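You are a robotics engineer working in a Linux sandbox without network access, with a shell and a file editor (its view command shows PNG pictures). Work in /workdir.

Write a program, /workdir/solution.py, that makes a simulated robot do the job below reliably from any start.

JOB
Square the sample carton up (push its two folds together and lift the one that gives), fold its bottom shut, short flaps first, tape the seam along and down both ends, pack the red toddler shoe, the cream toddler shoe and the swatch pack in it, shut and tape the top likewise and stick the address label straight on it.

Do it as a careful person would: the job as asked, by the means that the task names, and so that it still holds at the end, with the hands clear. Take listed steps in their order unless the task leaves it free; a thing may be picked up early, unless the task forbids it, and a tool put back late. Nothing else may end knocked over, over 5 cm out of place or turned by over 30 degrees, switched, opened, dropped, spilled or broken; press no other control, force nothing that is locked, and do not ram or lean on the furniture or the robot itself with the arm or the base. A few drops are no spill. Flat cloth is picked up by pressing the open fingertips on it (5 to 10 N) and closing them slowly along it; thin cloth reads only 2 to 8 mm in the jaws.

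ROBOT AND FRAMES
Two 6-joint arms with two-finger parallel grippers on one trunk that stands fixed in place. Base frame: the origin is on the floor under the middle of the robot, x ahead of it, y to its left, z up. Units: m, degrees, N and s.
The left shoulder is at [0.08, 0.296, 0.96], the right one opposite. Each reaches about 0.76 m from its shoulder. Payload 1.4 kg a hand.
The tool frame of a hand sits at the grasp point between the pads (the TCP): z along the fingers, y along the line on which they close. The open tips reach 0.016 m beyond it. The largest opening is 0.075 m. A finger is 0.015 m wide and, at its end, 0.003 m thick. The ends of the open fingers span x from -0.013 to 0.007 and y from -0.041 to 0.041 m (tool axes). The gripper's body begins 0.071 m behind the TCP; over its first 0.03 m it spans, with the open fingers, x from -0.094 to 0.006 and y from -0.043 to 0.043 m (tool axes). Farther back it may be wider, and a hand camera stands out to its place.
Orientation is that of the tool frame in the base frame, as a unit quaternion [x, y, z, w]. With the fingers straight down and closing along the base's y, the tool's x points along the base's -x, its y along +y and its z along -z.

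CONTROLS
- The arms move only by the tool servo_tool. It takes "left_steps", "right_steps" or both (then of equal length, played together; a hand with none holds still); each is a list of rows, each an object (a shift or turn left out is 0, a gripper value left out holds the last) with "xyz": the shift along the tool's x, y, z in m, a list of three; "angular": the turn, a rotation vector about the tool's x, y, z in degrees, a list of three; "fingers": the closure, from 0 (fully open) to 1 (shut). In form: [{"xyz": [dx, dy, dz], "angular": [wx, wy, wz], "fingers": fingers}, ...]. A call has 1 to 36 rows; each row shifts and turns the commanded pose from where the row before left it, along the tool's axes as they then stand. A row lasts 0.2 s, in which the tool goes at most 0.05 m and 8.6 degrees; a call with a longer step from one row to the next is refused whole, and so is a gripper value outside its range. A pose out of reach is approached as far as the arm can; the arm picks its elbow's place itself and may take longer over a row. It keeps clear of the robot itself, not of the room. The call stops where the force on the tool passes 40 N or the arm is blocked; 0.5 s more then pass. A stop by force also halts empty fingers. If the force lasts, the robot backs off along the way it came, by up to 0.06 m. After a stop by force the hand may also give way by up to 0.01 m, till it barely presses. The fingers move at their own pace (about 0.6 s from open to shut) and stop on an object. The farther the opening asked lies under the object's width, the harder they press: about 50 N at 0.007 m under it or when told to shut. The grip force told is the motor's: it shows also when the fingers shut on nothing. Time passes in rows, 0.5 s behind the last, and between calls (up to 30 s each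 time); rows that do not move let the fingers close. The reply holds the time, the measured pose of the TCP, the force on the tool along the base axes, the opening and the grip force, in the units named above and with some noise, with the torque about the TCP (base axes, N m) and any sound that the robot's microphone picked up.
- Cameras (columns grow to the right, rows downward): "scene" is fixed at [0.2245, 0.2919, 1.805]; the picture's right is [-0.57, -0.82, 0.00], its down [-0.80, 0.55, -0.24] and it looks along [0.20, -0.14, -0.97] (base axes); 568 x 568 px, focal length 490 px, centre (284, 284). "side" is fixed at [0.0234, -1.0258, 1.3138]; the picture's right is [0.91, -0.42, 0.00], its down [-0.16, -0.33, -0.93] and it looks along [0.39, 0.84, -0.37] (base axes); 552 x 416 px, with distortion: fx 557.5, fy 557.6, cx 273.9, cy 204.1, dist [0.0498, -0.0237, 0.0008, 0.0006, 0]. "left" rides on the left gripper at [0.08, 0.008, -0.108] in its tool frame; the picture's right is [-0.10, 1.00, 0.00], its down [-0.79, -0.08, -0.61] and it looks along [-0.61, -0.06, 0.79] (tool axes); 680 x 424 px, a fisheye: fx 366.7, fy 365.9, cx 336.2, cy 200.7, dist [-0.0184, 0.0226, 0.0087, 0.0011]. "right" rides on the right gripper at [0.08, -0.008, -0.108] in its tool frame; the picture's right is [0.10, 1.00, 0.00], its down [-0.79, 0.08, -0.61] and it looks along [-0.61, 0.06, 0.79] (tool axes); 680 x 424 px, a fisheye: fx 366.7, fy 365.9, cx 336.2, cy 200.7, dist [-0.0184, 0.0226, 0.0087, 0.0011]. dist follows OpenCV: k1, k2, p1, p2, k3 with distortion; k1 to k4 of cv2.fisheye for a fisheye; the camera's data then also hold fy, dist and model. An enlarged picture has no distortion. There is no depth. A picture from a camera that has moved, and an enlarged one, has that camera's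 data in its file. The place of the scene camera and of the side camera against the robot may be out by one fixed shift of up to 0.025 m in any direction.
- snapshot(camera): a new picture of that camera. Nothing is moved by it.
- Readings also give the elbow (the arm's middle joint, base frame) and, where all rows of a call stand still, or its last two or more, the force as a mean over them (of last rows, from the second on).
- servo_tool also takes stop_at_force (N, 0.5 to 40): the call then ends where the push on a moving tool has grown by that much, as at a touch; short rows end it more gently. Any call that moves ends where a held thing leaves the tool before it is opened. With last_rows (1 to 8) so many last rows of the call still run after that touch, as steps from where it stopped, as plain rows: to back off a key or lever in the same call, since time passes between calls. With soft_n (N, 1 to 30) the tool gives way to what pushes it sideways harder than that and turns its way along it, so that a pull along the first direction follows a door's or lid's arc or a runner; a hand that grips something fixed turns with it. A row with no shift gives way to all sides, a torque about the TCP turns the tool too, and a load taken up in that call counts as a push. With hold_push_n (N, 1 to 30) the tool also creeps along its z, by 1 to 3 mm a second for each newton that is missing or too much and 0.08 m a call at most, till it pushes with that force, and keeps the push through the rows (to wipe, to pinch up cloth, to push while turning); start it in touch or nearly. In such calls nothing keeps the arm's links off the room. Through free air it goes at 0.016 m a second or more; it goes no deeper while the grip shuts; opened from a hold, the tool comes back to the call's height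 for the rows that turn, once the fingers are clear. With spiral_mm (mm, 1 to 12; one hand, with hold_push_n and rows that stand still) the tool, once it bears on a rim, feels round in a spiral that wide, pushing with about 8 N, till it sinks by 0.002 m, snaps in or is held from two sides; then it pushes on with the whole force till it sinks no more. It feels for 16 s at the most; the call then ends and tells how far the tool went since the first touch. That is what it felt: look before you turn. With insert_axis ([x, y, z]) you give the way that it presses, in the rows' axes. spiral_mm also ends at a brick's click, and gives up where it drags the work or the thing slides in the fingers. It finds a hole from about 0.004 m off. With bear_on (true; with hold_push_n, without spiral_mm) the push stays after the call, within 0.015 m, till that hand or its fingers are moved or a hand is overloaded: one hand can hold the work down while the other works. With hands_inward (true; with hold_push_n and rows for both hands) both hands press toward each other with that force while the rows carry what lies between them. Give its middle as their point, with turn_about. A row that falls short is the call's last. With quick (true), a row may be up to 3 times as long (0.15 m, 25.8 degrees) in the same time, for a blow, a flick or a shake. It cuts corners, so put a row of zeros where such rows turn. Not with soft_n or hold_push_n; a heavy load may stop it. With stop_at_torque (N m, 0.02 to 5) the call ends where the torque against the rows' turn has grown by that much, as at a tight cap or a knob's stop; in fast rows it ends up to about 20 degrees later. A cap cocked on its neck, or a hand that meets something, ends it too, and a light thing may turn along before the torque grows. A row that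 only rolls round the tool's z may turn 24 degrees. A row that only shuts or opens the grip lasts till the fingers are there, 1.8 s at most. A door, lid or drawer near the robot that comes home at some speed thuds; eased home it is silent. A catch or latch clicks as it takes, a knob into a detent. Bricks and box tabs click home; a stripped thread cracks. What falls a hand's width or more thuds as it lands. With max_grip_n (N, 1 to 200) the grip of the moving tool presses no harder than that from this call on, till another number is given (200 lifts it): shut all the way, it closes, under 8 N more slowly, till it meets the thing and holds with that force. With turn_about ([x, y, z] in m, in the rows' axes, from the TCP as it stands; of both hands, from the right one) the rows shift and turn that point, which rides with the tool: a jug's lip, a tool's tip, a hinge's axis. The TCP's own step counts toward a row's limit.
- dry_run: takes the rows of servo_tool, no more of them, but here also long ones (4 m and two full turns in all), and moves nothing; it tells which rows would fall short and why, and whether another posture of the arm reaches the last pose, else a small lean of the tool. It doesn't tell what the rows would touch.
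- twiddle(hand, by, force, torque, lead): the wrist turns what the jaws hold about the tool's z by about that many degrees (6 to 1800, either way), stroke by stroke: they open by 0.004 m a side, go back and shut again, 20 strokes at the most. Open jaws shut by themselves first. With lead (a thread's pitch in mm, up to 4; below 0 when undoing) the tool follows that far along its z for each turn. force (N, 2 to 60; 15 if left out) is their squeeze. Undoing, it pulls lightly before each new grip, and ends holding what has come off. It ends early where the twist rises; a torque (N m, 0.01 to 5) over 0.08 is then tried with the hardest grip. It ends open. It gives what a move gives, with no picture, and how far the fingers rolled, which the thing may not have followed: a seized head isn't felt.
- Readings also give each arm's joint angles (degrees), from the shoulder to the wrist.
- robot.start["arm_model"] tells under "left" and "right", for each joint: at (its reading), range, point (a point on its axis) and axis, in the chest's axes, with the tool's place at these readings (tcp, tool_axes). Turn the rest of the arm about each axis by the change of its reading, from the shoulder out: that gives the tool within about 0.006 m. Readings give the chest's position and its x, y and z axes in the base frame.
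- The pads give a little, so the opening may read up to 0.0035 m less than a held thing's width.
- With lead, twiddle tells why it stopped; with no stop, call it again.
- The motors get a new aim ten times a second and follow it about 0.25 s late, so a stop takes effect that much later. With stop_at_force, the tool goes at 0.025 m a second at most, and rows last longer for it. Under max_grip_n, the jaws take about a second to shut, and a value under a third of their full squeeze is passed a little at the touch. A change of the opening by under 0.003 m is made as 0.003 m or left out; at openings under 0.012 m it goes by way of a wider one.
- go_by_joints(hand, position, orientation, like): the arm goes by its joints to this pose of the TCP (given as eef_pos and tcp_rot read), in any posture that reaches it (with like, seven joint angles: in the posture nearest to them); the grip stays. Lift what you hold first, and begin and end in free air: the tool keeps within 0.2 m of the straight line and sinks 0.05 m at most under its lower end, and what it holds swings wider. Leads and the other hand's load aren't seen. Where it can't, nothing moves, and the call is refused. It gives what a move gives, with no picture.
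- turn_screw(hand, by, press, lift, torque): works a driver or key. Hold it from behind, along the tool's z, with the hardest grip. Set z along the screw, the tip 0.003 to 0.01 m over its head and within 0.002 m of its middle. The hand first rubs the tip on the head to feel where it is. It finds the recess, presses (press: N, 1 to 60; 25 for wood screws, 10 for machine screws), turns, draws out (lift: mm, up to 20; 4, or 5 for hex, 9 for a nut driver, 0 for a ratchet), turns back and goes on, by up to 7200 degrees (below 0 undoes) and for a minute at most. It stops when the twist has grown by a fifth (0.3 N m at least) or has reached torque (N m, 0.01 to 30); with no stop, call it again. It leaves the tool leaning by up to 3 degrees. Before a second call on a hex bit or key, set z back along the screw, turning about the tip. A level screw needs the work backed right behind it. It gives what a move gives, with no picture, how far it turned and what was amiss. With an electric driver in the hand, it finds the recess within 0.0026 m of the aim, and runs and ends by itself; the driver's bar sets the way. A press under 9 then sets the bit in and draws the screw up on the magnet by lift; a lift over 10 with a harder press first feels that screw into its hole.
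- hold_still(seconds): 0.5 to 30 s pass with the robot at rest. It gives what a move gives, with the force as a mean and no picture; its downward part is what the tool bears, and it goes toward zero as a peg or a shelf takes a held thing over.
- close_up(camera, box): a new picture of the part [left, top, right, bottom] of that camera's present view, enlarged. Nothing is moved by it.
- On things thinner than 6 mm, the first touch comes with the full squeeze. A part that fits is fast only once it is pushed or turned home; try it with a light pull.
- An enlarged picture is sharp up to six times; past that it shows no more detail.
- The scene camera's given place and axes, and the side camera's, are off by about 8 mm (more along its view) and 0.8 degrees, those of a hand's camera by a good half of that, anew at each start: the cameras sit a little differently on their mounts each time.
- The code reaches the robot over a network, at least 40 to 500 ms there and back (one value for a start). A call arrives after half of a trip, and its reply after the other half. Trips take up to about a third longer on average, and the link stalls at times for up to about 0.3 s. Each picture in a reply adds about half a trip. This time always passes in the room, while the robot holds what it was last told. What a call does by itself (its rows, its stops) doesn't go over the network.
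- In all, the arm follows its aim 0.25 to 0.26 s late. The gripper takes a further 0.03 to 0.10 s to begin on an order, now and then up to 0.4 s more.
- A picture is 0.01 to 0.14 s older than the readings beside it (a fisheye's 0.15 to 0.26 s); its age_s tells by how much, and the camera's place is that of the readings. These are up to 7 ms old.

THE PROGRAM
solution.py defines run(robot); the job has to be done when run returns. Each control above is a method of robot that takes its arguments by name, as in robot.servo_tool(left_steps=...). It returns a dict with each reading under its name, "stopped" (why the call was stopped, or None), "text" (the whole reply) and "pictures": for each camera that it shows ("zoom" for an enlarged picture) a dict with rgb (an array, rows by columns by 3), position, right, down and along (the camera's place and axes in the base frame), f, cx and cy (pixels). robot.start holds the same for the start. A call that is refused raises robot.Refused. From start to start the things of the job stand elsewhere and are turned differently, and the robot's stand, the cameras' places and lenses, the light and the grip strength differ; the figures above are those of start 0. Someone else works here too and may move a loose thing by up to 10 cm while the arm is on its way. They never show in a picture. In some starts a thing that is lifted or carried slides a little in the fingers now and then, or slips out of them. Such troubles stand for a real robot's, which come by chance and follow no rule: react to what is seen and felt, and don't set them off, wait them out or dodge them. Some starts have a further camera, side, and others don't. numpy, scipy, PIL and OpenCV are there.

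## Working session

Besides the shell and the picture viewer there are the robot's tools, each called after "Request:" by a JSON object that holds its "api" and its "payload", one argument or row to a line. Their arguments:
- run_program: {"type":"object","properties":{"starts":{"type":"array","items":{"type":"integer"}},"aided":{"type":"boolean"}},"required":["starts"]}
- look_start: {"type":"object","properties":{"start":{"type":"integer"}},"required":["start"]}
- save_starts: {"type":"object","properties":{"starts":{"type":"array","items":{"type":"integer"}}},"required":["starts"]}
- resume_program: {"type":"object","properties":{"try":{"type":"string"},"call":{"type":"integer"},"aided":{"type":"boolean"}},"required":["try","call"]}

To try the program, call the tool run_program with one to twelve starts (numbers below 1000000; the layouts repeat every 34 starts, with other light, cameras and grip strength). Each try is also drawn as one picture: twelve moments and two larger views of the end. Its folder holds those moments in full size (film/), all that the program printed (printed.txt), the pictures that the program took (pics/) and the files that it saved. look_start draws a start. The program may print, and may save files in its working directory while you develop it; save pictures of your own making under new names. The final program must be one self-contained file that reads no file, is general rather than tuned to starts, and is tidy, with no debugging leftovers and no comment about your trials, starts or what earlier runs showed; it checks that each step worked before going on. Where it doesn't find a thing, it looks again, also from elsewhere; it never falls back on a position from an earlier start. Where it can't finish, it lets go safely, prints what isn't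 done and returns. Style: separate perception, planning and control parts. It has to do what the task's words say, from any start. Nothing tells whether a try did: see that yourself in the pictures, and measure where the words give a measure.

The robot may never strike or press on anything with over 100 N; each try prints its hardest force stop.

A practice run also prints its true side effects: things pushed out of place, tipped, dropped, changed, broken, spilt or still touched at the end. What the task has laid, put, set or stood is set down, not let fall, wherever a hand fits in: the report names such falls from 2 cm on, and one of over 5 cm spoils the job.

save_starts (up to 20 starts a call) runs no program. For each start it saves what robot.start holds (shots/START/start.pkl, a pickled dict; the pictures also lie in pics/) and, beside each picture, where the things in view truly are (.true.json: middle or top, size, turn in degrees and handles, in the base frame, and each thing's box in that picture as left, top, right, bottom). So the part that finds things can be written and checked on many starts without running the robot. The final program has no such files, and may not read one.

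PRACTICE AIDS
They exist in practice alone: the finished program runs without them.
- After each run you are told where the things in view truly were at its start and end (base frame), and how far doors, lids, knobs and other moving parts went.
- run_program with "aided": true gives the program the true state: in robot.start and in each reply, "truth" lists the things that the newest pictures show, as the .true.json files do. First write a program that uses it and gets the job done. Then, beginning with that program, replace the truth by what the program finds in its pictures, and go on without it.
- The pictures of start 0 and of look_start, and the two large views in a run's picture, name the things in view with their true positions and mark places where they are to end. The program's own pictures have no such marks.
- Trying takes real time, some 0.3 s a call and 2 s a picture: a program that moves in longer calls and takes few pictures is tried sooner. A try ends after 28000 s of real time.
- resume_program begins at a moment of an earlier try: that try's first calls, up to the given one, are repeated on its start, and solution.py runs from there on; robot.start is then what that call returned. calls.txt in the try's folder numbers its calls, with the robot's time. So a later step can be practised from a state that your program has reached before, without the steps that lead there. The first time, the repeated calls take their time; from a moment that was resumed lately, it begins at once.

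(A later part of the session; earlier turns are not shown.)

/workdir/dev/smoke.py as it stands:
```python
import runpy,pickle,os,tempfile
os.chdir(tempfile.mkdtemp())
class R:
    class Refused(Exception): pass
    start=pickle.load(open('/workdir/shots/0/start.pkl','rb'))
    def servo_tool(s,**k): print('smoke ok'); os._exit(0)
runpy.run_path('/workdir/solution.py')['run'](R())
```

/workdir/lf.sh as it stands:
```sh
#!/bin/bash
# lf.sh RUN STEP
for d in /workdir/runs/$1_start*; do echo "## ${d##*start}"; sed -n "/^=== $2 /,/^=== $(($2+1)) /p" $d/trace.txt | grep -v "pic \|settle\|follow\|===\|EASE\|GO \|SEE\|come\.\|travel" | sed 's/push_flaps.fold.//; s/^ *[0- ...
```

Request:
{"api": "run_program", "payload": {
  "starts": [208,214,215,217,209,213,198,204,156,158,182,200],
  "aided": true
}}

```text
start 208: the program ran to its end; ended at 1419 s after 545 calls; force stops 0; side effects: none; picture: runs/108_start208/film.png
truly, at the start (base frame, m): toddler shoe middle [0.532, 0.359, 0.762], turned -160.0 degrees; sample carton inside top [0.463, 0.017, 0.828], turned -83.0 degrees; toddler shoe middle [0.543, 0.508, 0.763], turned 174.0 degrees; swatch pack middle [0.674, 0.367, 0.752], turned -167.0 degrees; address label middle [0.589, -0.348, 0.815], turned -106.0 degrees; sample carton front bottom flap middle [0.414, 0.011, 0.742], turned to 0.0 degrees (shut 90.0, open 0.0); sample carton left bottom flap middle [0.413, 0.046, 0.749], turned to 0.0 degrees (shut 90.0, open 0.0); sample carton back bottom flap middle [0.435, -0.158, 0.752], turned to 0.0 degrees (shut 90.0, open 0.0); sample carton right bottom flap middle [0.443, -0.192, 0.745], turned to -0.0 degrees (shut 90.0, open 0.0); sample carton left wall middle [0.503,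 0.057, 0.749], turned to 2.0 degrees (shut 90.0, open 0.0); sample carton back wall middle [0.528, -0.146, 0.752], turned to 178.0 degrees (shut 90.0, open 0.0); sample carton right wall middle [0.533, -0.181, 0.745], turned to 2.0 degrees (shut 90.0, open 0.0); sample carton left top flap middle [0.592, 0.068, 0.749], turned to 0.0 degrees (shut 90.0, open 0.0); sample carton front top flap middle [0.6, 0.034, 0.742], turned to 0.0 degrees (shut 90.0, open 0.0); sample carton back top flap middle [0.621, -0.135, 0.752], turned to 0.0 degrees (shut 90.0, open 0.0)
truly, at the end (base frame, m): sample carton middle [0.409, -0.058, 0.792], turned 76.0 degrees; toddler shoe middle [0.469, -0.033, 0.768], turned -107.0 degrees; sample carton inside top [0.493, -0.079, 0.748], turned 76.0 degrees; toddler shoe middle [0.527, -0.054, 0.768], turned -107.0 degrees; swatch pack middle [0.478, -0.153, 0.76], turned 77.0 degrees; address label middle [0.458, -0.072, 0.845], turned -13.0 degrees; cream jar middle [0.403, -0.76, 0.763], turned -92.0 degrees
truly, parts that move: sample carton front bottom flap turns from 90 (shut) to 0 (open) degrees: 0 at the start, 0 to 90.8 on the way, 90 at the end; sample carton left bottom flap turns from 90 (shut) to 0 (open) degrees: 0 at the start, 0 to 152.8 on the way, 89.7 at the end; sample carton back bottom flap turns from 90 (shut) to 0 (open) degrees: 0 at the start, -5.9 to 90.6 on the way, 90 at the end; sample carton right bottom flap turns from 90 (shut) to 0 (open) degrees: -0 at the start, -0 to 165.5 on the way, 89.7 at the end; sample carton left wall turns from 90 (shut) to 0 (open) degrees: 2 at the start, 2 to 135 on the way, 90.4 at the end; sample carton back wall turns from 90 (shut) to 0 (open) degrees: 178 at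 the start, 45 to 178 on the way, 89.6 at the end; sample carton right wall turns from 90 (shut) to 0 (open) degrees: 2 at the start, 2 to 135 on the way, 90.4 at the end; sample carton left top flap turns from 90 (shut) to 0 (open) degrees: 0 at the start, -0.7 to 114.9 on the way, 89.9 at the end
done 1419.1

start 214: the program ran to its end; ended at 1577 s after 568 calls; force stops 0; side effects: none; picture: runs/108_start214/film.png
truly, at the start (base frame, m): toddler shoe middle [0.318, 0.299, 0.762], turned 175.0 degrees; sample carton inside top [0.302, -0.075, 0.828], turned -97.0 degrees; toddler shoe middle [0.48, 0.311, 0.763], turned 55.0 degrees; swatch pack middle [0.625, 0.227, 0.752], turned 16.0 degrees; address label middle [0.284, -0.442, 0.815], turned -93.0 degrees; sample carton left bottom flap middle [0.261, -0.035, 0.749], turned to 0.0 degrees (shut 90.0, open 0.0); sample carton front bottom flap middle [0.253, -0.07, 0.742], turned to 0.0 degrees (shut 90.0, open 0.0); sample carton left wall middle [0.35, -0.045, 0.749], turned to 2.0 degrees (shut 90.0, open 0.0); sample carton back bottom flap middle [0.234, -0.238, 0.752], turned to 0.0 degrees (shut 90.0, open 0.0); sample carton left top flap middle [0.439, -0.056, 0.749], turned to 0.0 degrees (shut 90.0, open 0.0); sample carton back wall middle [0.327, -0.249, 0.752], turned to 178.0 degrees (shut 90.0, open 0.0); sample carton front top flap middle [0.439, -0.091, 0.742], turned to 0.0 degrees (shut 90.0, open 0.0); sample carton right bottom flap middle [0.233, -0.274, 0.745], turned to -0.0 degrees (shut 90.0, open 0.0); red tape gun middle [0.408, 0.106, 0.769], turned 4.0 degrees; sample carton back top flap middle [0.42, -0.26, 0.752], turned to 0.0 degrees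 (shut 90.0, open 0.0); sample carton right top flap middle [0.412, -0.294, 0.745], turned to -0.0 degrees (shut 90.0, open 0.0)
truly, at the end (base frame, m): sample carton middle [0.313, -0.153, 0.792], turned 65.0 degrees; toddler shoe middle [0.376, -0.138, 0.768], turned -114.0 degrees; sample carton inside top [0.391, -0.19, 0.748], turned 65.0 degrees; toddler shoe middle [0.438, -0.155, 0.768], turned -114.0 degrees; swatch pack middle [0.364, -0.262, 0.76], turned -114.0 degrees; address label middle [0.363, -0.165, 0.845], turned -27.0 degrees; label feeder middle [0.31, -0.443, 0.777], turned -93.0 degrees; sample carton left wall middle [0.34, -0.298, 0.792], turned to 88.1 degrees (shut 90.0, open 0.0); sample carton left top flap middle [0.357, -0.258, 0.839], turned to 89.9 degrees (shut 90.0, open 0.0); cream jar middle [0.154, -0.846, 0.763], turned -96.0 degrees; sample carton left bottom flap middle [0.357, -0.258, 0.745], turned to 89.7 degrees (shut 90.0, open 0.0); sample carton front top flap middle [0.352, -0.172, 0.843], turned to 90.0 degrees (shut 90.0, open 0.0)
truly, parts that move: sample carton left bottom flap turns from 90 (shut) to 0 (open) degrees: 0 at the start, 0 to 148.6 on the way, 89.7 at the end; sample carton front bottom flap turns from 90 (shut) to 0 (open) degrees: 0 at the start, 0 to 90.7 on the way, 90 at the end; sample carton left wall turns from 90 (shut) to 0 (open) degrees: 2 at the start, 2 to 135 on the way, 88.1 at the end; sample carton back bottom flap turns from 90 (shut) to 0 (open) degrees: 0 at the start, -6.7 to 90.8 on the way, 90 at the end; sample carton left top flap turns from 90 (shut) to 0 (open) degrees: 0 at the start, -0.8 to 115.7 on the way, 89.9 at the end; sample carton back wall turns from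 90 (shut) to 0 (open) degrees: 178 at the start, 45 to 178 on the way, 91.9 at the end; sample carton front top flap turns from 90 (shut) to 0 (open) degrees: 0 at the start, -0.3 to 90.3 on the way, 90 at the end; sample carton right bottom flap turns from 90 (shut) to 0 (open) degrees: -0 at the start, -0 to 164.6 on the way, 89.7 at the end
Trying again: the fingers missed the red shoe.
done 1576.8

start 215: the program ran to its end; ended at 1587 s after 547 calls; force stops 0; side effects: none; picture: runs/108_start215/film.png
truly, at the start (base frame, m): toddler shoe middle [0.376, 0.325, 0.762], turned -4.0 degrees; sample carton inside top [0.426, -0.021, 0.828], turned -99.0 degrees; toddler shoe middle [0.399, 0.449, 0.763], turned 105.0 degrees; swatch pack middle [0.597, 0.436, 0.752], turned 135.0 degrees; address label middle [0.497, -0.405, 0.815], turned -115.0 degrees; red tape gun middle [0.468, 0.16, 0.769], turned 14.0 degrees; label feeder middle [0.521, -0.416, 0.777], turned -115.0 degrees; sample carton left bottom flap middle [0.387, 0.02, 0.749], turned to 0.0 degrees (shut 90.0, open 0.0); sample carton right bottom flap middle [0.35, -0.217, 0.745], turned to -0.0 degrees (shut 90.0, open 0.0); sample carton right wall middle [0.439, -0.231, 0.745], turned to 2.0 degrees (shut 90.0, open 0.0); sample carton back bottom flap middle [0.352, -0.182, 0.752], turned to 0.0 degrees (shut 90.0, open 0.0); sample carton front bottom flap middle [0.378, -0.014, 0.742], turned to 0.0 degrees (shut 90.0, open 0.0); sample carton left wall middle [0.476, 0.006, 0.749], turned to 2.0 degrees (shut 90.0, open 0.0); sample carton back wall middle [0.444, -0.196, 0.752], turned to 178.0 degrees (shut 90.0, open 0.0); sample carton back top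 flap middle [0.537, -0.21, 0.752], turned to 0.0 degrees (shut 90.0, open 0.0); sample carton left top flap middle [0.565, -0.007, 0.749], turned to 0.0 degrees (shut 90.0, open 0.0)
truly, at the end (base frame, m): sample carton middle [0.357, -0.065, 0.792], turned 60.0 degrees; toddler shoe middle [0.421, -0.054, 0.768], turned 57.0 degrees; sample carton inside top [0.432, -0.109, 0.748], turned 60.0 degrees; toddler shoe middle [0.476, -0.094, 0.768], turned -125.0 degrees; swatch pack middle [0.397, -0.177, 0.76], turned 60.0 degrees; address label middle [0.392, -0.092, 0.845], turned -31.0 degrees; cream jar middle [0.301, -0.808, 0.763], turned -92.0 degrees; sample carton left wall middle [0.371, -0.213, 0.792], turned to 89.2 degrees (shut 90.0, open 0.0); label feeder middle [0.521, -0.415, 0.777], turned -115.0 degrees; sample carton left top flap middle [0.392, -0.175, 0.839], turned to 89.9 degrees (shut 90.0, open 0.0)
truly, parts that move: sample carton left bottom flap turns from 90 (shut) to 0 (open) degrees: 0 at the start, 0 to 152.7 on the way, 89.7 at the end; sample carton right bottom flap turns from 90 (shut) to 0 (open) degrees: -0 at the start, -0 to 162.7 on the way, 89.7 at the end; sample carton right wall turns from 90 (shut) to 0 (open) degrees: 2 at the start, 2 to 135 on the way, 89.2 at the end; sample carton back bottom flap turns from 90 (shut) to 0 (open) degrees: 0 at the start, -5.7 to 90.7 on the way, 90 at the end; sample carton front bottom flap turns from 90 (shut) to 0 (open) degrees: 0 at the start, 0 to 90.7 on the way, 90 at the end; sample carton left wall turns from 90 (shut) to 0 (open) degrees: 2 at the start, 2 to 135 on the way, 89.2 at the end; sample carton back wall turns from 90 (shut) to 0 (open) degrees: 178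 at the start, 45 to 178 on the way, 90.8 at the end; sample carton back top flap turns from 90 (shut) to 0 (open) degrees: 0 at the start, -1.4 to 90.3 on the way, 90.2 at the end
done 1586.6

start 217: the program ran to its end; ended at 1667 s after 639 calls; force stops 0; side effects: none; picture: runs/108_start217/film.png
truly, at the start (base frame, m): sample carton middle [0.353, 0.059, 0.742], turned -89.0 degrees; toddler shoe middle [0.313, 0.384, 0.762], turned 2.0 degrees; sample carton inside top [0.308, 0.058, 0.828], turned -89.0 degrees; toddler shoe middle [0.294, 0.517, 0.763], turned -63.0 degrees; swatch pack middle [0.494, 0.479, 0.752], turned 136.0 degrees; address label middle [0.526, -0.34, 0.815], turned -114.0 degrees; red tape gun middle [0.422, 0.231, 0.769], turned 12.0 degrees; label feeder middle [0.55, -0.35, 0.777], turned -114.0 degrees; sample carton right bottom flap middle [0.266, -0.147, 0.745], turned to -0.0 degrees (shut 90.0, open 0.0); sample carton right wall middle [0.356, -0.146, 0.745], turned to 2.0 degrees (shut 90.0, open 0.0); sample carton back bottom flap middle [0.262, -0.112, 0.752], turned to 0.0 degrees (shut 90.0, open 0.0); sample carton back wall middle [0.356, -0.111, 0.752], turned to 178.0 degrees (shut 90.0, open 0.0); sample carton left wall middle [0.353, 0.094, 0.749], turned to 2.0 degrees (shut 90.0, open 0.0); sample carton back top flap middle [0.449, -0.109, 0.752], turned to 0.0 degrees (shut 90.0, open 0.0); sample carton left bottom flap middle [0.263, 0.093, 0.749], turned to 0.0 degrees (shut 90.0, open 0.0); sample carton left top flap middle [0.442, 0.096, 0.749], turned to 0.0 degrees (shut 90.0, open 0.0)
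truly, at the end (base frame, m): sample carton middle [0.365, -0.072, 0.792], turned 62.0 degrees; toddler shoe middle [0.428, -0.059, 0.768], turned 59.0 degrees; sample carton inside top [0.441, -0.113, 0.748], turned 62.0 degrees; toddler shoe middle [0.488, -0.089, 0.768], turned -115.0 degrees; swatch pack middle [0.412, -0.18, 0.76], turned 63.0 degrees; address label middle [0.407, -0.093, 0.845], turned -28.0 degrees; cream jar middle [0.304, -0.747, 0.763], turned -88.0 degrees; buffing brush middle [0.382, -0.78, 0.761], turned -84.0 degrees; cream jar middle [0.306, -0.827, 0.763], turned -88.0 degrees; sample carton left wall middle [0.384, -0.22, 0.792], turned to 89.3 degrees (shut 90.0, open 0.0); sample carton left top flap middle [0.404, -0.182, 0.839], turned to 89.9 degrees (shut 90.0, open 0.0)
truly, parts that move: sample carton right bottom flap turns from 90 (shut) to 0 (open) degrees: -0 at the start, -0 to 160.7 on the way, 89.7 at the end; sample carton right wall turns from 90 (shut) to 0 (open) degrees: 2 at the start, 2 to 135 on the way, 89.3 at the end; sample carton back bottom flap turns from 90 (shut) to 0 (open) degrees: 0 at the start, -5.7 to 90.7 on the way, 90 at the end; sample carton back wall turns from 90 (shut) to 0 (open) degrees: 178 at the start, 45 to 178 on the way, 90.7 at the end; sample carton left wall turns from 90 (shut) to 0 (open) degrees: 2 at the start, 2 to 135 on the way, 89.3 at the end; sample carton back top flap turns from 90 (shut) to 0 (open) degrees: 0 at the start, -1.7 to 90.3 on the way, 90.2 at the end; sample carton left bottom flap turns from 90 (shut) to 0 (open) degrees: 0 at the start, 0 to 154.5 on the way, 89.7 at the end; sample carton left top flap turns from 90 (shut) to 0 (open) degrees: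 0 at the start, -0.8 to 115.3 on the way, 89.9 at the end
Trying again: the roller has left the carton.
Trying again: what the fingers held has left them.
done 1666.5

start 209: the program ran to its end; ended at 1422 s after 535 calls; force stops 0; side effects: none; picture: runs/108_start209/film.png
truly, at the start (base frame, m): toddler shoe middle [0.396, 0.424, 0.762], turned 2.0 degrees; sample carton inside top [0.439, -0.04, 0.828], turned -91.0 degrees; toddler shoe middle [0.384, 0.321, 0.763], turned 11.0 degrees; swatch pack middle [0.578, 0.352, 0.752], turned 60.0 degrees; address label middle [0.439, -0.43, 0.815], turned -91.0 degrees; label feeder middle [0.464, -0.431, 0.777], turned -91.0 degrees; sample carton right bottom flap middle [0.388, -0.244, 0.745], turned to -0.0 degrees (shut 90.0, open 0.0); sample carton back bottom flap middle [0.385, -0.208, 0.752], turned to 0.0 degrees (shut 90.0, open 0.0); sample carton back wall middle [0.479, -0.211, 0.752], turned to 178.0 degrees (shut 90.0, open 0.0)
truly, at the end (base frame, m): sample carton middle [0.373, -0.096, 0.792], turned 63.0 degrees; toddler shoe middle [0.435, -0.088, 0.768], turned 60.0 degrees; sample carton inside top [0.45, -0.135, 0.748], turned 63.0 degrees; toddler shoe middle [0.494, -0.111, 0.769], turned 61.0 degrees; swatch pack middle [0.415, -0.198, 0.76], turned -111.0 degrees; address label middle [0.412, -0.116, 0.845], turned -26.0 degrees; label feeder middle [0.464, -0.431, 0.777], turned -91.0 degrees; cream jar middle [0.332, -0.822, 0.763], turned -91.0 degrees; sample carton left wall middle [0.397, -0.242, 0.792], turned to 88.0 degrees (shut 90.0, open 0.0); sample carton left top flap middle [0.415, -0.202, 0.839], turned to 89.9 degrees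 (shut 90.0, open 0.0)
truly, parts that move: sample carton right bottom flap turns from 90 (shut) to 0 (open) degrees: -0 at the start, -0 to 161.3 on the way, 89.7 at the end; sample carton back bottom flap turns from 90 (shut) to 0 (open) degrees: 0 at the start, -6.2 to 90.5 on the way, 90 at the end; sample carton back wall turns from 90 (shut) to 0 (open) degrees: 178 at the start, 45 to 178 on the way, 92 at the end; sample carton left bottom flap turns from 90 (shut) to 0 (open) degrees: 0 at the start, 0 to 151.6 on the way, 89.7 at the end; sample carton front bottom flap turns from 90 (shut) to 0 (open) degrees: 0 at the start, 0 to 90.6 on the way, 90 at the end; sample carton left wall turns from 90 (shut) to 0 (open) degrees: 2 at the start, 2 to 135 on the way, 88 at the end; sample carton back top flap turns from 90 (shut) to 0 (open) degrees: 0 at the start, -1.3 to 90.3 on the way, 90.2 at the end; sample carton left top flap turns from 90 (shut) to 0 (open) degrees: 0 at the start, -1.7 to 113.2 on the way, 89.9 at the end
Trying again: the fingers missed the swatch pack.
done 1421.4

start 213: the program ran to its end; ended at 1517 s after 539 calls; force stops 0; side effects: none; picture: runs/108_start213/film.png
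truly, at the start (base frame, m): toddler shoe middle [0.387, 0.256, 0.762], turned -6.0 degrees; sample carton inside top [0.429, -0.037, 0.828], turned -111.0 degrees; toddler shoe middle [0.562, 0.297, 0.763], turned -11.0 degrees; swatch pack middle [0.367, 0.369, 0.752], turned -173.0 degrees; address label middle [0.35, -0.445, 0.815], turned -98.0 degrees; label feeder middle [0.376, -0.448, 0.777], turned -98.0 degrees; sample carton right wall middle [0.397, -0.244, 0.745], turned to 2.0 degrees (shut 90.0, open 0.0); sample carton right bottom flap middle [0.313, -0.212, 0.745], turned to -0.0 degrees (shut 90.0, open 0.0); sample carton back wall middle [0.41, -0.211, 0.752], turned to 178.0 degrees (shut 90.0, open 0.0); sample carton back bottom flap middle [0.322, -0.178, 0.752], turned to 0.0 degrees (shut 90.0, open 0.0); sample carton right top flap middle [0.481, -0.276, 0.745], turned to -0.0 degrees (shut 90.0, open 0.0); sample carton back top flap middle [0.497, -0.245, 0.752], turned to 0.0 degrees (shut 90.0, open 0.0)
truly, at the end (base frame, m): sample carton middle [0.463, -0.064, 0.792], turned 88.0 degrees; toddler shoe middle [0.513, -0.028, 0.768], turned 84.0 degrees; sample carton inside top [0.55, -0.067, 0.748], turned 88.0 degrees; toddler shoe middle [0.579, -0.027, 0.769], turned 86.0 degrees; swatch pack middle [0.55, -0.141, 0.76], turned 89.0 degrees; address label middle [0.504, -0.062, 0.845], turned 1.0 degrees; label feeder middle [0.376, -0.448, 0.777], turned -98.0 degrees; cream jar middle [0.284, -0.837, 0.763], turned -92.0 degrees
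truly, parts that move: sample carton right wall turns from 90 (shut) to 0 (open) degrees: 2 at the start, 2 to 135 on the way, 88.3 at the end; sample carton right bottom flap turns from 90 (shut) to 0 (open) degrees: -0 at the start, -0 to 155.3 on the way, 89.7 at the end; sample carton back wall turns from 90 (shut) to 0 (open) degrees: 178 at the start, 45 to 178 on the way, 91.7 at the end; sample carton back bottom flap turns from 90 (shut) to 0 (open) degrees: 0 at the start, -2.3 to 90.5 on the way, 90 at the end; sample carton right top flap turns from 90 (shut) to 0 (open) degrees: -0 at the start, -0 to 109.8 on the way, 89.9 at the end; sample carton back top flap turns from 90 (shut) to 0 (open) degrees: 0 at the start, -2.6 to 90.3 on the way, 90.1 at the end; sample carton left bottom flap turns from 90 (shut) to 0 (open) degrees: 0 at the start, 0 to 163.3 on the way, 89.7 at the end; sample carton front bottom flap turns from 90 (shut) to 0 (open) degrees: 0 at the start, 0 to 90.6 on the way, 90 at the end
Trying again: what the fingers held has left them.
done 1516.7

start 198: the program ran to its end; ended at 1501 s after 561 calls; force stops 0; side effects: none; picture: runs/108_start198/film.png
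truly, at the start (base frame, m): sample carton middle [0.499, 0.077, 0.742], turned -84.0 degrees; toddler shoe middle [0.365, 0.424, 0.762], turned -171.0 degrees; sample carton inside top [0.454, 0.072, 0.828], turned -84.0 degrees; toddler shoe middle [0.415, 0.541, 0.763], turned -136.0 degrees; swatch pack middle [0.571, 0.497, 0.752], turned -94.0 degrees; address label middle [0.352, -0.316, 0.815], turned -72.0 degrees; label feeder middle [0.377, -0.308, 0.777], turned -72.0 degrees; red tape gun middle [0.439, 0.264, 0.769], turned 16.0 degrees; sample carton left bottom flap middle [0.405, 0.102, 0.749], turned to 0.0 degrees (shut 90.0, open 0.0); sample carton right bottom flap middle [0.432, -0.137, 0.745], turned to -0.0 degrees (shut 90.0, open 0.0); sample carton back bottom flap middle [0.424, -0.103, 0.752], turned to 0.0 degrees (shut 90.0, open 0.0); sample carton front bottom flap middle [0.405, 0.066, 0.742], turned to 0.0 degrees (shut 90.0, open 0.0); sample carton left wall middle [0.495, 0.112, 0.749], turned to 2.0 degrees (shut 90.0, open 0.0); cream jar middle [0.353, -0.706, 0.763], turned -86.0 degrees; sample carton back wall middle [0.518, -0.092, 0.752], turned to 178.0 degrees (shut 90.0, open 0.0); sample carton left top flap middle [0.584, 0.122, 0.749], turned to 0.0 degrees (shut 90.0, open 0.0)
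truly, at the end (base frame, m): sample carton middle [0.384, -0.102, 0.792], turned 79.0 degrees; toddler shoe middle [0.441, -0.085, 0.768], turned -107.0 degrees; sample carton inside top [0.469, -0.119, 0.748], turned 79.0 degrees; toddler shoe middle [0.502, -0.091, 0.768], turned -106.0 degrees; swatch pack middle [0.465, -0.199, 0.76], turned 81.0 degrees; address label middle [0.427, -0.131, 0.845], turned -13.0 degrees; cream jar middle [0.353, -0.706, 0.763], turned -86.0 degrees; label feeder middle [0.378, -0.308, 0.777], turned -72.0 degrees; cream jar middle [0.359, -0.786, 0.763], turned -86.0 degrees; buffing brush middle [0.432, -0.736, 0.761], turned -82.0 degrees
truly, parts that move: sample carton left bottom flap turns from 90 (shut) to 0 (open) degrees: 0 at the start, 0 to 155.3 on the way, 89.7 at the end; sample carton right bottom flap turns from 90 (shut) to 0 (open) degrees: -0 at the start, -0 to 163.7 on the way, 89.7 at the end; sample carton back bottom flap turns from 90 (shut) to 0 (open) degrees: 0 at the start, -5 to 90.5 on the way, 90 at the end; sample carton front bottom flap turns from 90 (shut) to 0 (open) degrees: 0 at the start, 0 to 90.4 on the way, 90 at the end; sample carton left wall turns from 90 (shut) to 0 (open) degrees: 2 at the start, 2 to 135 on the way, 87.7 at the end; sample carton back wall turns from 90 (shut) to 0 (open) degrees: 178 at the start, 45 to 178 on the way, 92.3 at the end; sample carton left top flap turns from 90 (shut) to 0 (open) degrees: 0 at the start, -2.2 to 115.8 on the way, 89.9 at the end; sample carton front top flap turns from 90 (shut) to 0 (open) degrees: 0 at the start, -2.7 to 90.3 on the way, 90 at the end
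done 1500.7

start 204: the program ran to its end; ended at 1476 s after 570 calls; force stops 0; side effects: none; picture: runs/108_start204/film.png
truly, at the start (base frame, m): sample carton middle [0.499, 0.073, 0.742], turned -84.0 degrees; toddler shoe middle [0.398, 0.37, 0.762], turned 8.0 degrees; sample carton inside top [0.455, 0.069, 0.828], turned -84.0 degrees; toddler shoe middle [0.404, 0.509, 0.763], turned 98.0 degrees; swatch pack middle [0.49, 0.474, 0.752], turned -108.0 degrees; address label middle [0.504, -0.318, 0.815], turned -84.0 degrees; sample carton back bottom flap middle [0.423, -0.105, 0.752], turned to 0.0 degrees (shut 90.0, open 0.0); sample carton front bottom flap middle [0.406, 0.064, 0.742], turned to 0.0 degrees (shut 90.0, open 0.0); sample carton right bottom flap middle [0.43, -0.14, 0.745], turned to -0.0 degrees (shut 90.0, open 0.0); red tape gun middle [0.494, 0.263, 0.769], turned 16.0 degrees; sample carton left bottom flap middle [0.406, 0.099, 0.749], turned to 0.0 degrees (shut 90.0, open 0.0); sample carton back wall middle [0.516, -0.096, 0.752], turned to 178.0 degrees (shut 90.0, open 0.0); sample carton right wall middle [0.52, -0.131, 0.745], turned to 2.0 degrees (shut 90.0, open 0.0); sample carton left wall middle [0.495, 0.108, 0.749], turned to 2.0 degrees (shut 90.0, open 0.0); sample carton back top flap middle [0.61, -0.086, 0.752], turned to 0.0 degrees (shut 90.0, open 0.0); sample carton left top flap middle [0.585, 0.117, 0.749], turned to 0.0 degrees (shut 90.0, open 0.0)
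truly, at the end (base frame, m): sample carton middle [0.396, -0.018, 0.792], turned 73.0 degrees; toddler shoe middle [0.455, 0.002, 0.768], turned 69.0 degrees; sample carton inside top [0.479, -0.044, 0.748], turned 73.0 degrees; toddler shoe middle [0.521, -0.016, 0.768], turned -107.0 degrees; swatch pack middle [0.459, -0.123, 0.76], turned 75.0 degrees; address label middle [0.439, -0.032, 0.845], turned -18.0 degrees; cream jar middle [0.448, -0.721, 0.763], turned -84.0 degrees
truly, parts that move: sample carton back bottom flap turns from 90 (shut) to 0 (open) degrees: 0 at the start, -3.8 to 90.8 on the way, 90 at the end; sample carton front bottom flap turns from 90 (shut) to 0 (open) degrees: 0 at the start, 0 to 90.7 on the way, 90 at the end; sample carton right bottom flap turns from 90 (shut) to 0 (open) degrees: -0 at the start, -0 to 162 on the way, 89.7 at the end; sample carton left bottom flap turns from 90 (shut) to 0 (open) degrees: 0 at the start, -0.1 to 155.9 on the way, 89.7 at the end; sample carton back wall turns from 90 (shut) to 0 (open) degrees: 178 at the start, 45 to 178 on the way, 89.5 at the end; sample carton right wall turns from 90 (shut) to 0 (open) degrees: 2 at the start, 2 to 135 on the way, 90.5 at the end; sample carton left wall turns from 90 (shut) to 0 (open) degrees: 2 at the start, 2 to 135 on the way, 90.5 at the end; sample carton back top flap turns from 90 (shut) to 0 (open) degrees: 0 at the start, -2.3 to 90.3 on the way, 90.2 at the end
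done 1475.4

start 156: the program ran to its end; ended at 1671 s after 604 calls; force stops 0; side effects: none; picture: runs/108_start156/film.png
truly, at the start (base frame, m): toddler shoe middle [0.519, 0.392, 0.762], turned 8.0 degrees; sample carton inside top [0.47, -0.065, 0.828], turned -85.0 degrees; toddler shoe middle [0.484, 0.291, 0.763], turned -10.0 degrees; swatch pack middle [0.629, 0.284, 0.752], turned -14.0 degrees; address label middle [0.343, -0.423, 0.815], turned -115.0 degrees; sample carton left bottom flap middle [0.422, -0.035, 0.749], turned to 0.0 degrees (shut 90.0, open 0.0); sample carton front bottom flap middle [0.421, -0.07, 0.742], turned to 0.0 degrees (shut 90.0, open 0.0); sample carton back bottom flap middle [0.437, -0.239, 0.752], turned to 0.0 degrees (shut 90.0, open 0.0); sample carton left wall middle [0.511, -0.026, 0.749], turned to 2.0 degrees (shut 90.0, open 0.0); sample carton right bottom flap middle [0.444, -0.274, 0.745], turned to -0.0 degrees (shut 90.0, open 0.0); sample carton back wall middle [0.53, -0.231, 0.752], turned to 178.0 degrees (shut 90.0, open 0.0); sample carton right wall middle [0.533, -0.266, 0.745], turned to 2.0 degrees (shut 90.0, open 0.0); sample carton left top flap middle [0.601, -0.018, 0.749], turned to 0.0 degrees (shut 90.0, open 0.0); sample carton front top flap middle [0.608, -0.053, 0.742], turned to 0.0 degrees (shut 90.0, open 0.0); red tape gun middle [0.534, 0.13, 0.769], turned 10.0 degrees; sample carton back top flap middle [0.624, -0.222, 0.752], turned to -0.0 degrees (shut 90.0, open 0.0)
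truly, at the end (base frame, m): sample carton middle [0.462, -0.034, 0.792], turned 64.0 degrees; toddler shoe middle [0.529, -0.02, 0.768], turned 61.0 degrees; sample carton inside top [0.54, -0.072, 0.748], turned 64.0 degrees; toddler shoe middle [0.581, -0.047, 0.769], turned 62.0 degrees; swatch pack middle [0.51, -0.138, 0.76], turned -117.0 degrees; address label middle [0.502, -0.05, 0.845], turned -22.0 degrees; label feeder middle [0.366, -0.434, 0.777], turned -115.0 degrees; cream jar middle [0.282, -0.847, 0.763], turned -96.0 degrees
truly, parts that move: sample carton left bottom flap turns from 90 (shut) to 0 (open) degrees: 0 at the start, 0 to 153.3 on the way, 89.7 at the end; sample carton front bottom flap turns from 90 (shut) to 0 (open) degrees: 0 at the start, 0 to 90.7 on the way, 90 at the end; sample carton back bottom flap turns from 90 (shut) to 0 (open) degrees: 0 at the start, -6.5 to 90.8 on the way, 90 at the end; sample carton left wall turns from 90 (shut) to 0 (open) degrees: 2 at the start, 2 to 135 on the way, 89.4 at the end; sample carton right bottom flap turns from 90 (shut) to 0 (open) degrees: -0 at the start, -0 to 163.5 on the way, 89.7 at the end; sample carton back wall turns from 90 (shut) to 0 (open) degrees: 178 at the start, 45 to 178 on the way, 90.6 at the end; sample carton right wall turns from 90 (shut) to 0 (open) degrees: 2 at the start, 2 to 135 on the way, 89.4 at the end; sample carton left top flap turns from 90 (shut) to 0 (open) degrees: 0 at the start, -1.2 to 111.1 on the way, 89.8 at the end
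Trying again: the fingers missed the swatch pack.
done 1670.3

start 158: the program ran to its end; ended at 1440 s after 540 calls; force stops 0; side effects: none; picture: runs/108_start158/film.png
truly, at the start (base frame, m): sample carton middle [0.378, -0.087, 0.742], turned -97.0 degrees; toddler shoe middle [0.331, 0.417, 0.762], turned -54.0 degrees; sample carton inside top [0.334, -0.082, 0.828], turned -97.0 degrees; toddler shoe middle [0.516, 0.446, 0.763], turned 161.0 degrees; swatch pack middle [0.542, 0.315, 0.752], turned -171.0 degrees; address label middle [0.417, -0.453, 0.815], turned -122.0 degrees; sample carton left bottom flap middle [0.293, -0.042, 0.749], turned to 0.0 degrees (shut 90.0, open 0.0); sample carton front bottom flap middle [0.285, -0.076, 0.742], turned to 0.0 degrees (shut 90.0, open 0.0); sample carton left wall middle [0.382, -0.052, 0.749], turned to 2.0 degrees (shut 90.0, open 0.0); sample carton back bottom flap middle [0.265, -0.245, 0.752], turned to 0.0 degrees (shut 90.0, open 0.0); sample carton left top flap middle [0.472, -0.063, 0.749], turned to 0.0 degrees (shut 90.0, open 0.0); sample carton back wall middle [0.358, -0.256, 0.752], turned to 178.0 degrees (shut 90.0, open 0.0); sample carton front top flap middle [0.471, -0.099, 0.742], turned to 0.0 degrees (shut 90.0, open 0.0); sample carton back top flap middle [0.451, -0.267, 0.752], turned to 0.0 degrees (shut 90.0, open 0.0); red tape gun middle [0.466, 0.155, 0.769], turned -3.0 degrees
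truly, at the end (base frame, m): sample carton middle [0.349, -0.14, 0.792], turned 66.0 degrees; toddler shoe middle [0.414, -0.126, 0.768], turned -115.0 degrees; sample carton inside top [0.428, -0.174, 0.748], turned 66.0 degrees; toddler shoe middle [0.475, -0.152, 0.768], turned -112.0 degrees; swatch pack middle [0.4, -0.25, 0.76], turned 67.0 degrees; address label middle [0.395, -0.152, 0.845], turned -27.0 degrees; label feeder middle [0.439, -0.467, 0.777], turned -122.0 degrees; sample carton left wall middle [0.38, -0.286, 0.792], turned to 90.1 degrees (shut 90.0, open 0.0); sample carton left top flap middle [0.397, -0.247, 0.839], turned to 89.9 degrees (shut 90.0, open 0.0); cream jar middle [0.194, -0.813, 0.763], turned -95.0 degrees; buffing brush middle [0.268, -0.854, 0.761], turned -91.0 degrees; sample carton left bottom flap middle [0.397, -0.247, 0.745], turned to 89.7 degrees (shut 90.0, open 0.0)
truly, parts that move: sample carton left bottom flap turns from 90 (shut) to 0 (open) degrees: 0 at the start, 0 to 156.1 on the way, 89.7 at the end; sample carton front bottom flap turns from 90 (shut) to 0 (open) degrees: 0 at the start, 0 to 90.8 on the way, 90 at the end; sample carton left wall turns from 90 (shut) to 0 (open) degrees: 2 at the start, 2 to 135 on the way, 90.1 at the end; sample carton back bottom flap turns from 90 (shut) to 0 (open) degrees: 0 at the start, -4.3 to 90.8 on the way, 90 at the end; sample carton left top flap turns from 90 (shut) to 0 (open) degrees: 0 at the start, -2.2 to 115.1 on the way, 89.9 at the end; sample carton back wall turns from 90 (shut) to 0 (open) degrees: 178 at the start, 45 to 178 on the way, 89.9 at the end; sample carton front top flap turns from 90 (shut) to 0 (open) degrees: 0 at the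 start, 0 to 90.3 on the way, 90 at the end; sample carton back top flap turns from 90 (shut) to 0 (open) degrees: 0 at the start, -2.8 to 90.3 on the way, 90.2 at the end
done 1439.9

start 182: the program ran to its end; ended at 942 s after 373 calls; force stops 0; side effects: none; picture: runs/108_start182/film.png
truly, at the start (base frame, m): sample carton middle [0.399, -0.018, 0.742], turned -79.0 degrees; toddler shoe middle [0.435, 0.33, 0.762], turned 5.0 degrees; sample carton inside top [0.356, -0.027, 0.828], turned -79.0 degrees; toddler shoe middle [0.308, 0.409, 0.763], turned 174.0 degrees; swatch pack middle [0.657, 0.311, 0.752], turned 22.0 degrees; address label middle [0.512, -0.409, 0.815], turned -92.0 degrees; sample carton front bottom flap middle [0.307, -0.036, 0.742], turned to 0.0 degrees (shut 90.0, open 0.0); sample carton left bottom flap middle [0.304, -0.001, 0.749], turned to 0.0 degrees (shut 90.0, open 0.0); sample carton back bottom flap middle [0.34, -0.203, 0.752], turned to 0.0 degrees (shut 90.0, open 0.0); sample carton left wall middle [0.393, 0.016, 0.749], turned to 2.0 degrees (shut 90.0, open 0.0); sample carton back wall middle [0.432, -0.185, 0.752], turned to 178.0 degrees (shut 90.0, open 0.0); sample carton front top flap middle [0.492, -0.001, 0.742], turned to 0.0 degrees (shut 90.0, open 0.0); sample carton left top flap middle [0.481, 0.033, 0.749], turned to 0.0 degrees (shut 90.0, open 0.0); sample carton back top flap middle [0.524, -0.167, 0.752], turned to 0.0 degrees (shut 90.0, open 0.0); red tape gun middle [0.428, 0.179, 0.769], turned 13.0 degrees; label feeder middle [0.538, -0.41, 0.777], turned -92.0 degrees
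truly, at the end (base frame, m): sample carton middle [0.452, -0.017, 0.792], turned -68.0 degrees; toddler shoe middle [0.414, 0.249, 0.754], turned 36.0 degrees; sample carton inside top [0.371, -0.049, 0.748], turned -68.0 degrees; toddler shoe middle [0.308, 0.409, 0.763], turned 174.0 degrees; swatch pack middle [0.34, 0.024, 0.76], turned 113.0 degrees; address label middle [0.512, -0.409, 0.815], turned -92.0 degrees
truly, parts that move: sample carton front bottom flap turns from 90 (shut) to 0 (open) degrees: 0 at the start, 0 to 90.5 on the way, 90.3 at the end; sample carton left bottom flap turns from 90 (shut) to 0 (open) degrees: 0 at the start, 0 to 151.6 on the way, 90.6 at the end; sample carton back bottom flap turns from 90 (shut) to 0 (open) degrees: 0 at the start, -3.6 to 90.6 on the way, 90.3 at the end; sample carton left wall turns from 90 (shut) to 0 (open) degrees: 2 at the start, 2 to 135 on the way, 88.8 at the end; sample carton back wall turns from 90 (shut) to 0 (open) degrees: 178 at the start, 45 to 178 on the way, 91.2 at the end; sample carton front top flap turns from 90 (shut) to 0 (open) degrees: 0 at the start, 0 to 3.5 on the way, 1.4 at the end; sample carton left top flap turns from 90 (shut) to 0 (open) degrees: 0 at the start, 0 to 2.6 on the way, 1.4 at the end; sample carton back top flap turns from 90 (shut) to 0 (open) degrees: 0 at the start, -2.2 to 1.5 on the way, -0.5 at the end
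Trying again: what the fingers held has left them.
Trying again: what the fingers held has left them.
Trying again: the arms have no room for it.
Trying again: the arms have no room for it.
Trying again: the arms have no room for it.
Trying again: the arms have no room for it.
Trying again: the arms have no room for it.
Trying again: the arms have no room for it.
FAILED 9 pack the red shoe GivenUp(Trouble('the arms have no room for it'))

start 200: the program ran to its end; ended at 1667 s after 532 calls; force stops 0; side effects: none; picture: runs/108_start200/film.png
truly, at the start (base frame, m): sample carton middle [0.451, -0.054, 0.742], turned -100.0 degrees; toddler shoe middle [0.351, 0.468, 0.762], turned 89.0 degrees; sample carton inside top [0.407, -0.047, 0.828], turned -100.0 degrees; toddler shoe middle [0.613, 0.461, 0.763], turned -174.0 degrees; swatch pack middle [0.645, 0.339, 0.752], turned 78.0 degrees; address label middle [0.349, -0.441, 0.815], turned -104.0 degrees; label feeder middle [0.374, -0.447, 0.777], turned -104.0 degrees; red tape gun middle [0.485, 0.17, 0.769], turned 7.0 degrees; sample carton right bottom flap middle [0.326, -0.24, 0.745], turned to -0.0 degrees (shut 90.0, open 0.0); sample carton right wall middle [0.415, -0.256, 0.745], turned to 2.0 degrees (shut 90.0, open 0.0); sample carton left bottom flap middle [0.368, -0.004, 0.749], turned to 0.0 degrees (shut 90.0, open 0.0); sample carton back bottom flap middle [0.329, -0.205, 0.752], turned to 0.0 degrees (shut 90.0, open 0.0); sample carton back wall middle [0.421, -0.222, 0.752], turned to 178.0 degrees (shut 90.0, open 0.0); sample carton front bottom flap middle [0.358, -0.038, 0.742], turned to 0.0 degrees (shut 90.0, open 0.0); sample carton left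 wall middle [0.457, -0.02, 0.749], turned to 2.0 degrees (shut 90.0, open 0.0); sample carton back top flap middle [0.514, -0.238, 0.752], turned to 0.0 degrees (shut 90.0, open 0.0)
truly, at the end (base frame, m): sample carton middle [0.459, -0.027, 0.792], turned 81.0 degrees; toddler shoe middle [0.52, 0.001, 0.768], turned -98.0 degrees; sample carton inside top [0.545, -0.041, 0.748], turned 81.0 degrees; toddler shoe middle [0.579, -0.001, 0.768], turned -102.0 degrees; swatch pack middle [0.535, -0.12, 0.76], turned -98.0 degrees; address label middle [0.497, -0.022, 0.845], turned -6.0 degrees; label feeder middle [0.374, -0.447, 0.777], turned -104.0 degrees; cream jar middle [0.342, -0.806, 0.763], turned -89.0 degrees
truly, parts that move: sample carton right bottom flap turns from 90 (shut) to 0 (open) degrees: -0 at the start, -0 to 160.8 on the way, 89.7 at the end; sample carton right wall turns from 90 (shut) to 0 (open) degrees: 2 at the start, 2 to 135 on the way, 89.4 at the end; sample carton left bottom flap turns from 90 (shut) to 0 (open) degrees: 0 at the start, 0 to 164.2 on the way, 89.7 at the end; sample carton back bottom flap turns from 90 (shut) to 0 (open) degrees: 0 at the start, -5.3 to 90.9 on the way, 90 at the end; sample carton back wall turns from 90 (shut) to 0 (open) degrees: 178 at the start, 45 to 178 on the way, 90.6 at the end; sample carton front bottom flap turns from 90 (shut) to 0 (open) degrees: 0 at the start, 0 to 90.9 on the way, 90 at the end; sample carton left wall turns from 90 (shut) to 0 (open) degrees: 2 at the start, 2 to 135 on the way, 89.4 at the end; sample carton back top flap turns from 90 (shut) to 0 (open) degrees: 0 at the start, -1.9 to 90.3 on the way, 90.1 at the end
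done 1665.9
```

```bash
cd /workdir && ls && wc -l src/*.py && diff -r src bak/src_c23b && echo same && cat mk.sh && ls runs/108_start182
```

```text
__pycache__
an
b.sh
bak
dev
last.sh
lf.sh
mk.sh
mont.py
pics
plot.py
py.sh
runs
shots
solution.py
sq.sh
src
start0
t.sh
u.sh
v.sh
   411 src/a_geometry.py
   613 src/b_perception.py
   892 src/c_planning.py
   207 src/d_control.py
   834 src/e_job.py
  2957 total
same
#!/bin/bash
cd /workdir; (cat src/[a-e]_*.py; echo "RES='$RES'.split(); STOP=${STOP:-99}; HELP=${HELP:-1}; SHOTS=${SHOTS:-1}; RETRY=${RETRY:-0}"; cat dev/h.py $EXTRA) > solution.py && python3 -m py_compile solution.py
[ -n "$RES" ] || python3 -u dev/smoke.py
calls.txt
ck0.pkl
ck105.pkl
ck241.pkl
ck259.pkl
ck285.pkl
ck310.pkl
ck32.pkl
ck50.pkl
ck64.pkl
ck90.pkl
film
film.png
log.pkl
pics
printed.txt
see.pkl
solution.py
trace.txt
```

```bash
cd /workdir && cat runs/108_start182/printed.txt | tail -30; ./lf.sh 108_start182 9 | tail -80
```

```text
Trying again: what the fingers held has left them.
Trying again: what the fingers held has left them.
Trying again: the arms have no room for it.
Trying again: the arms have no room for it.
Trying again: the arms have no room for it.
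Trying again: the arms have no room for it.
Trying again: the arms have no room for it.
Trying again: the arms have no room for it.
FAILED 9 pack the red shoe GivenUp(Trouble('the arms have no room for it'))
## *sed: can't read /workdir/runs/108_start182_start*/trace.txt: No such file or directory
```

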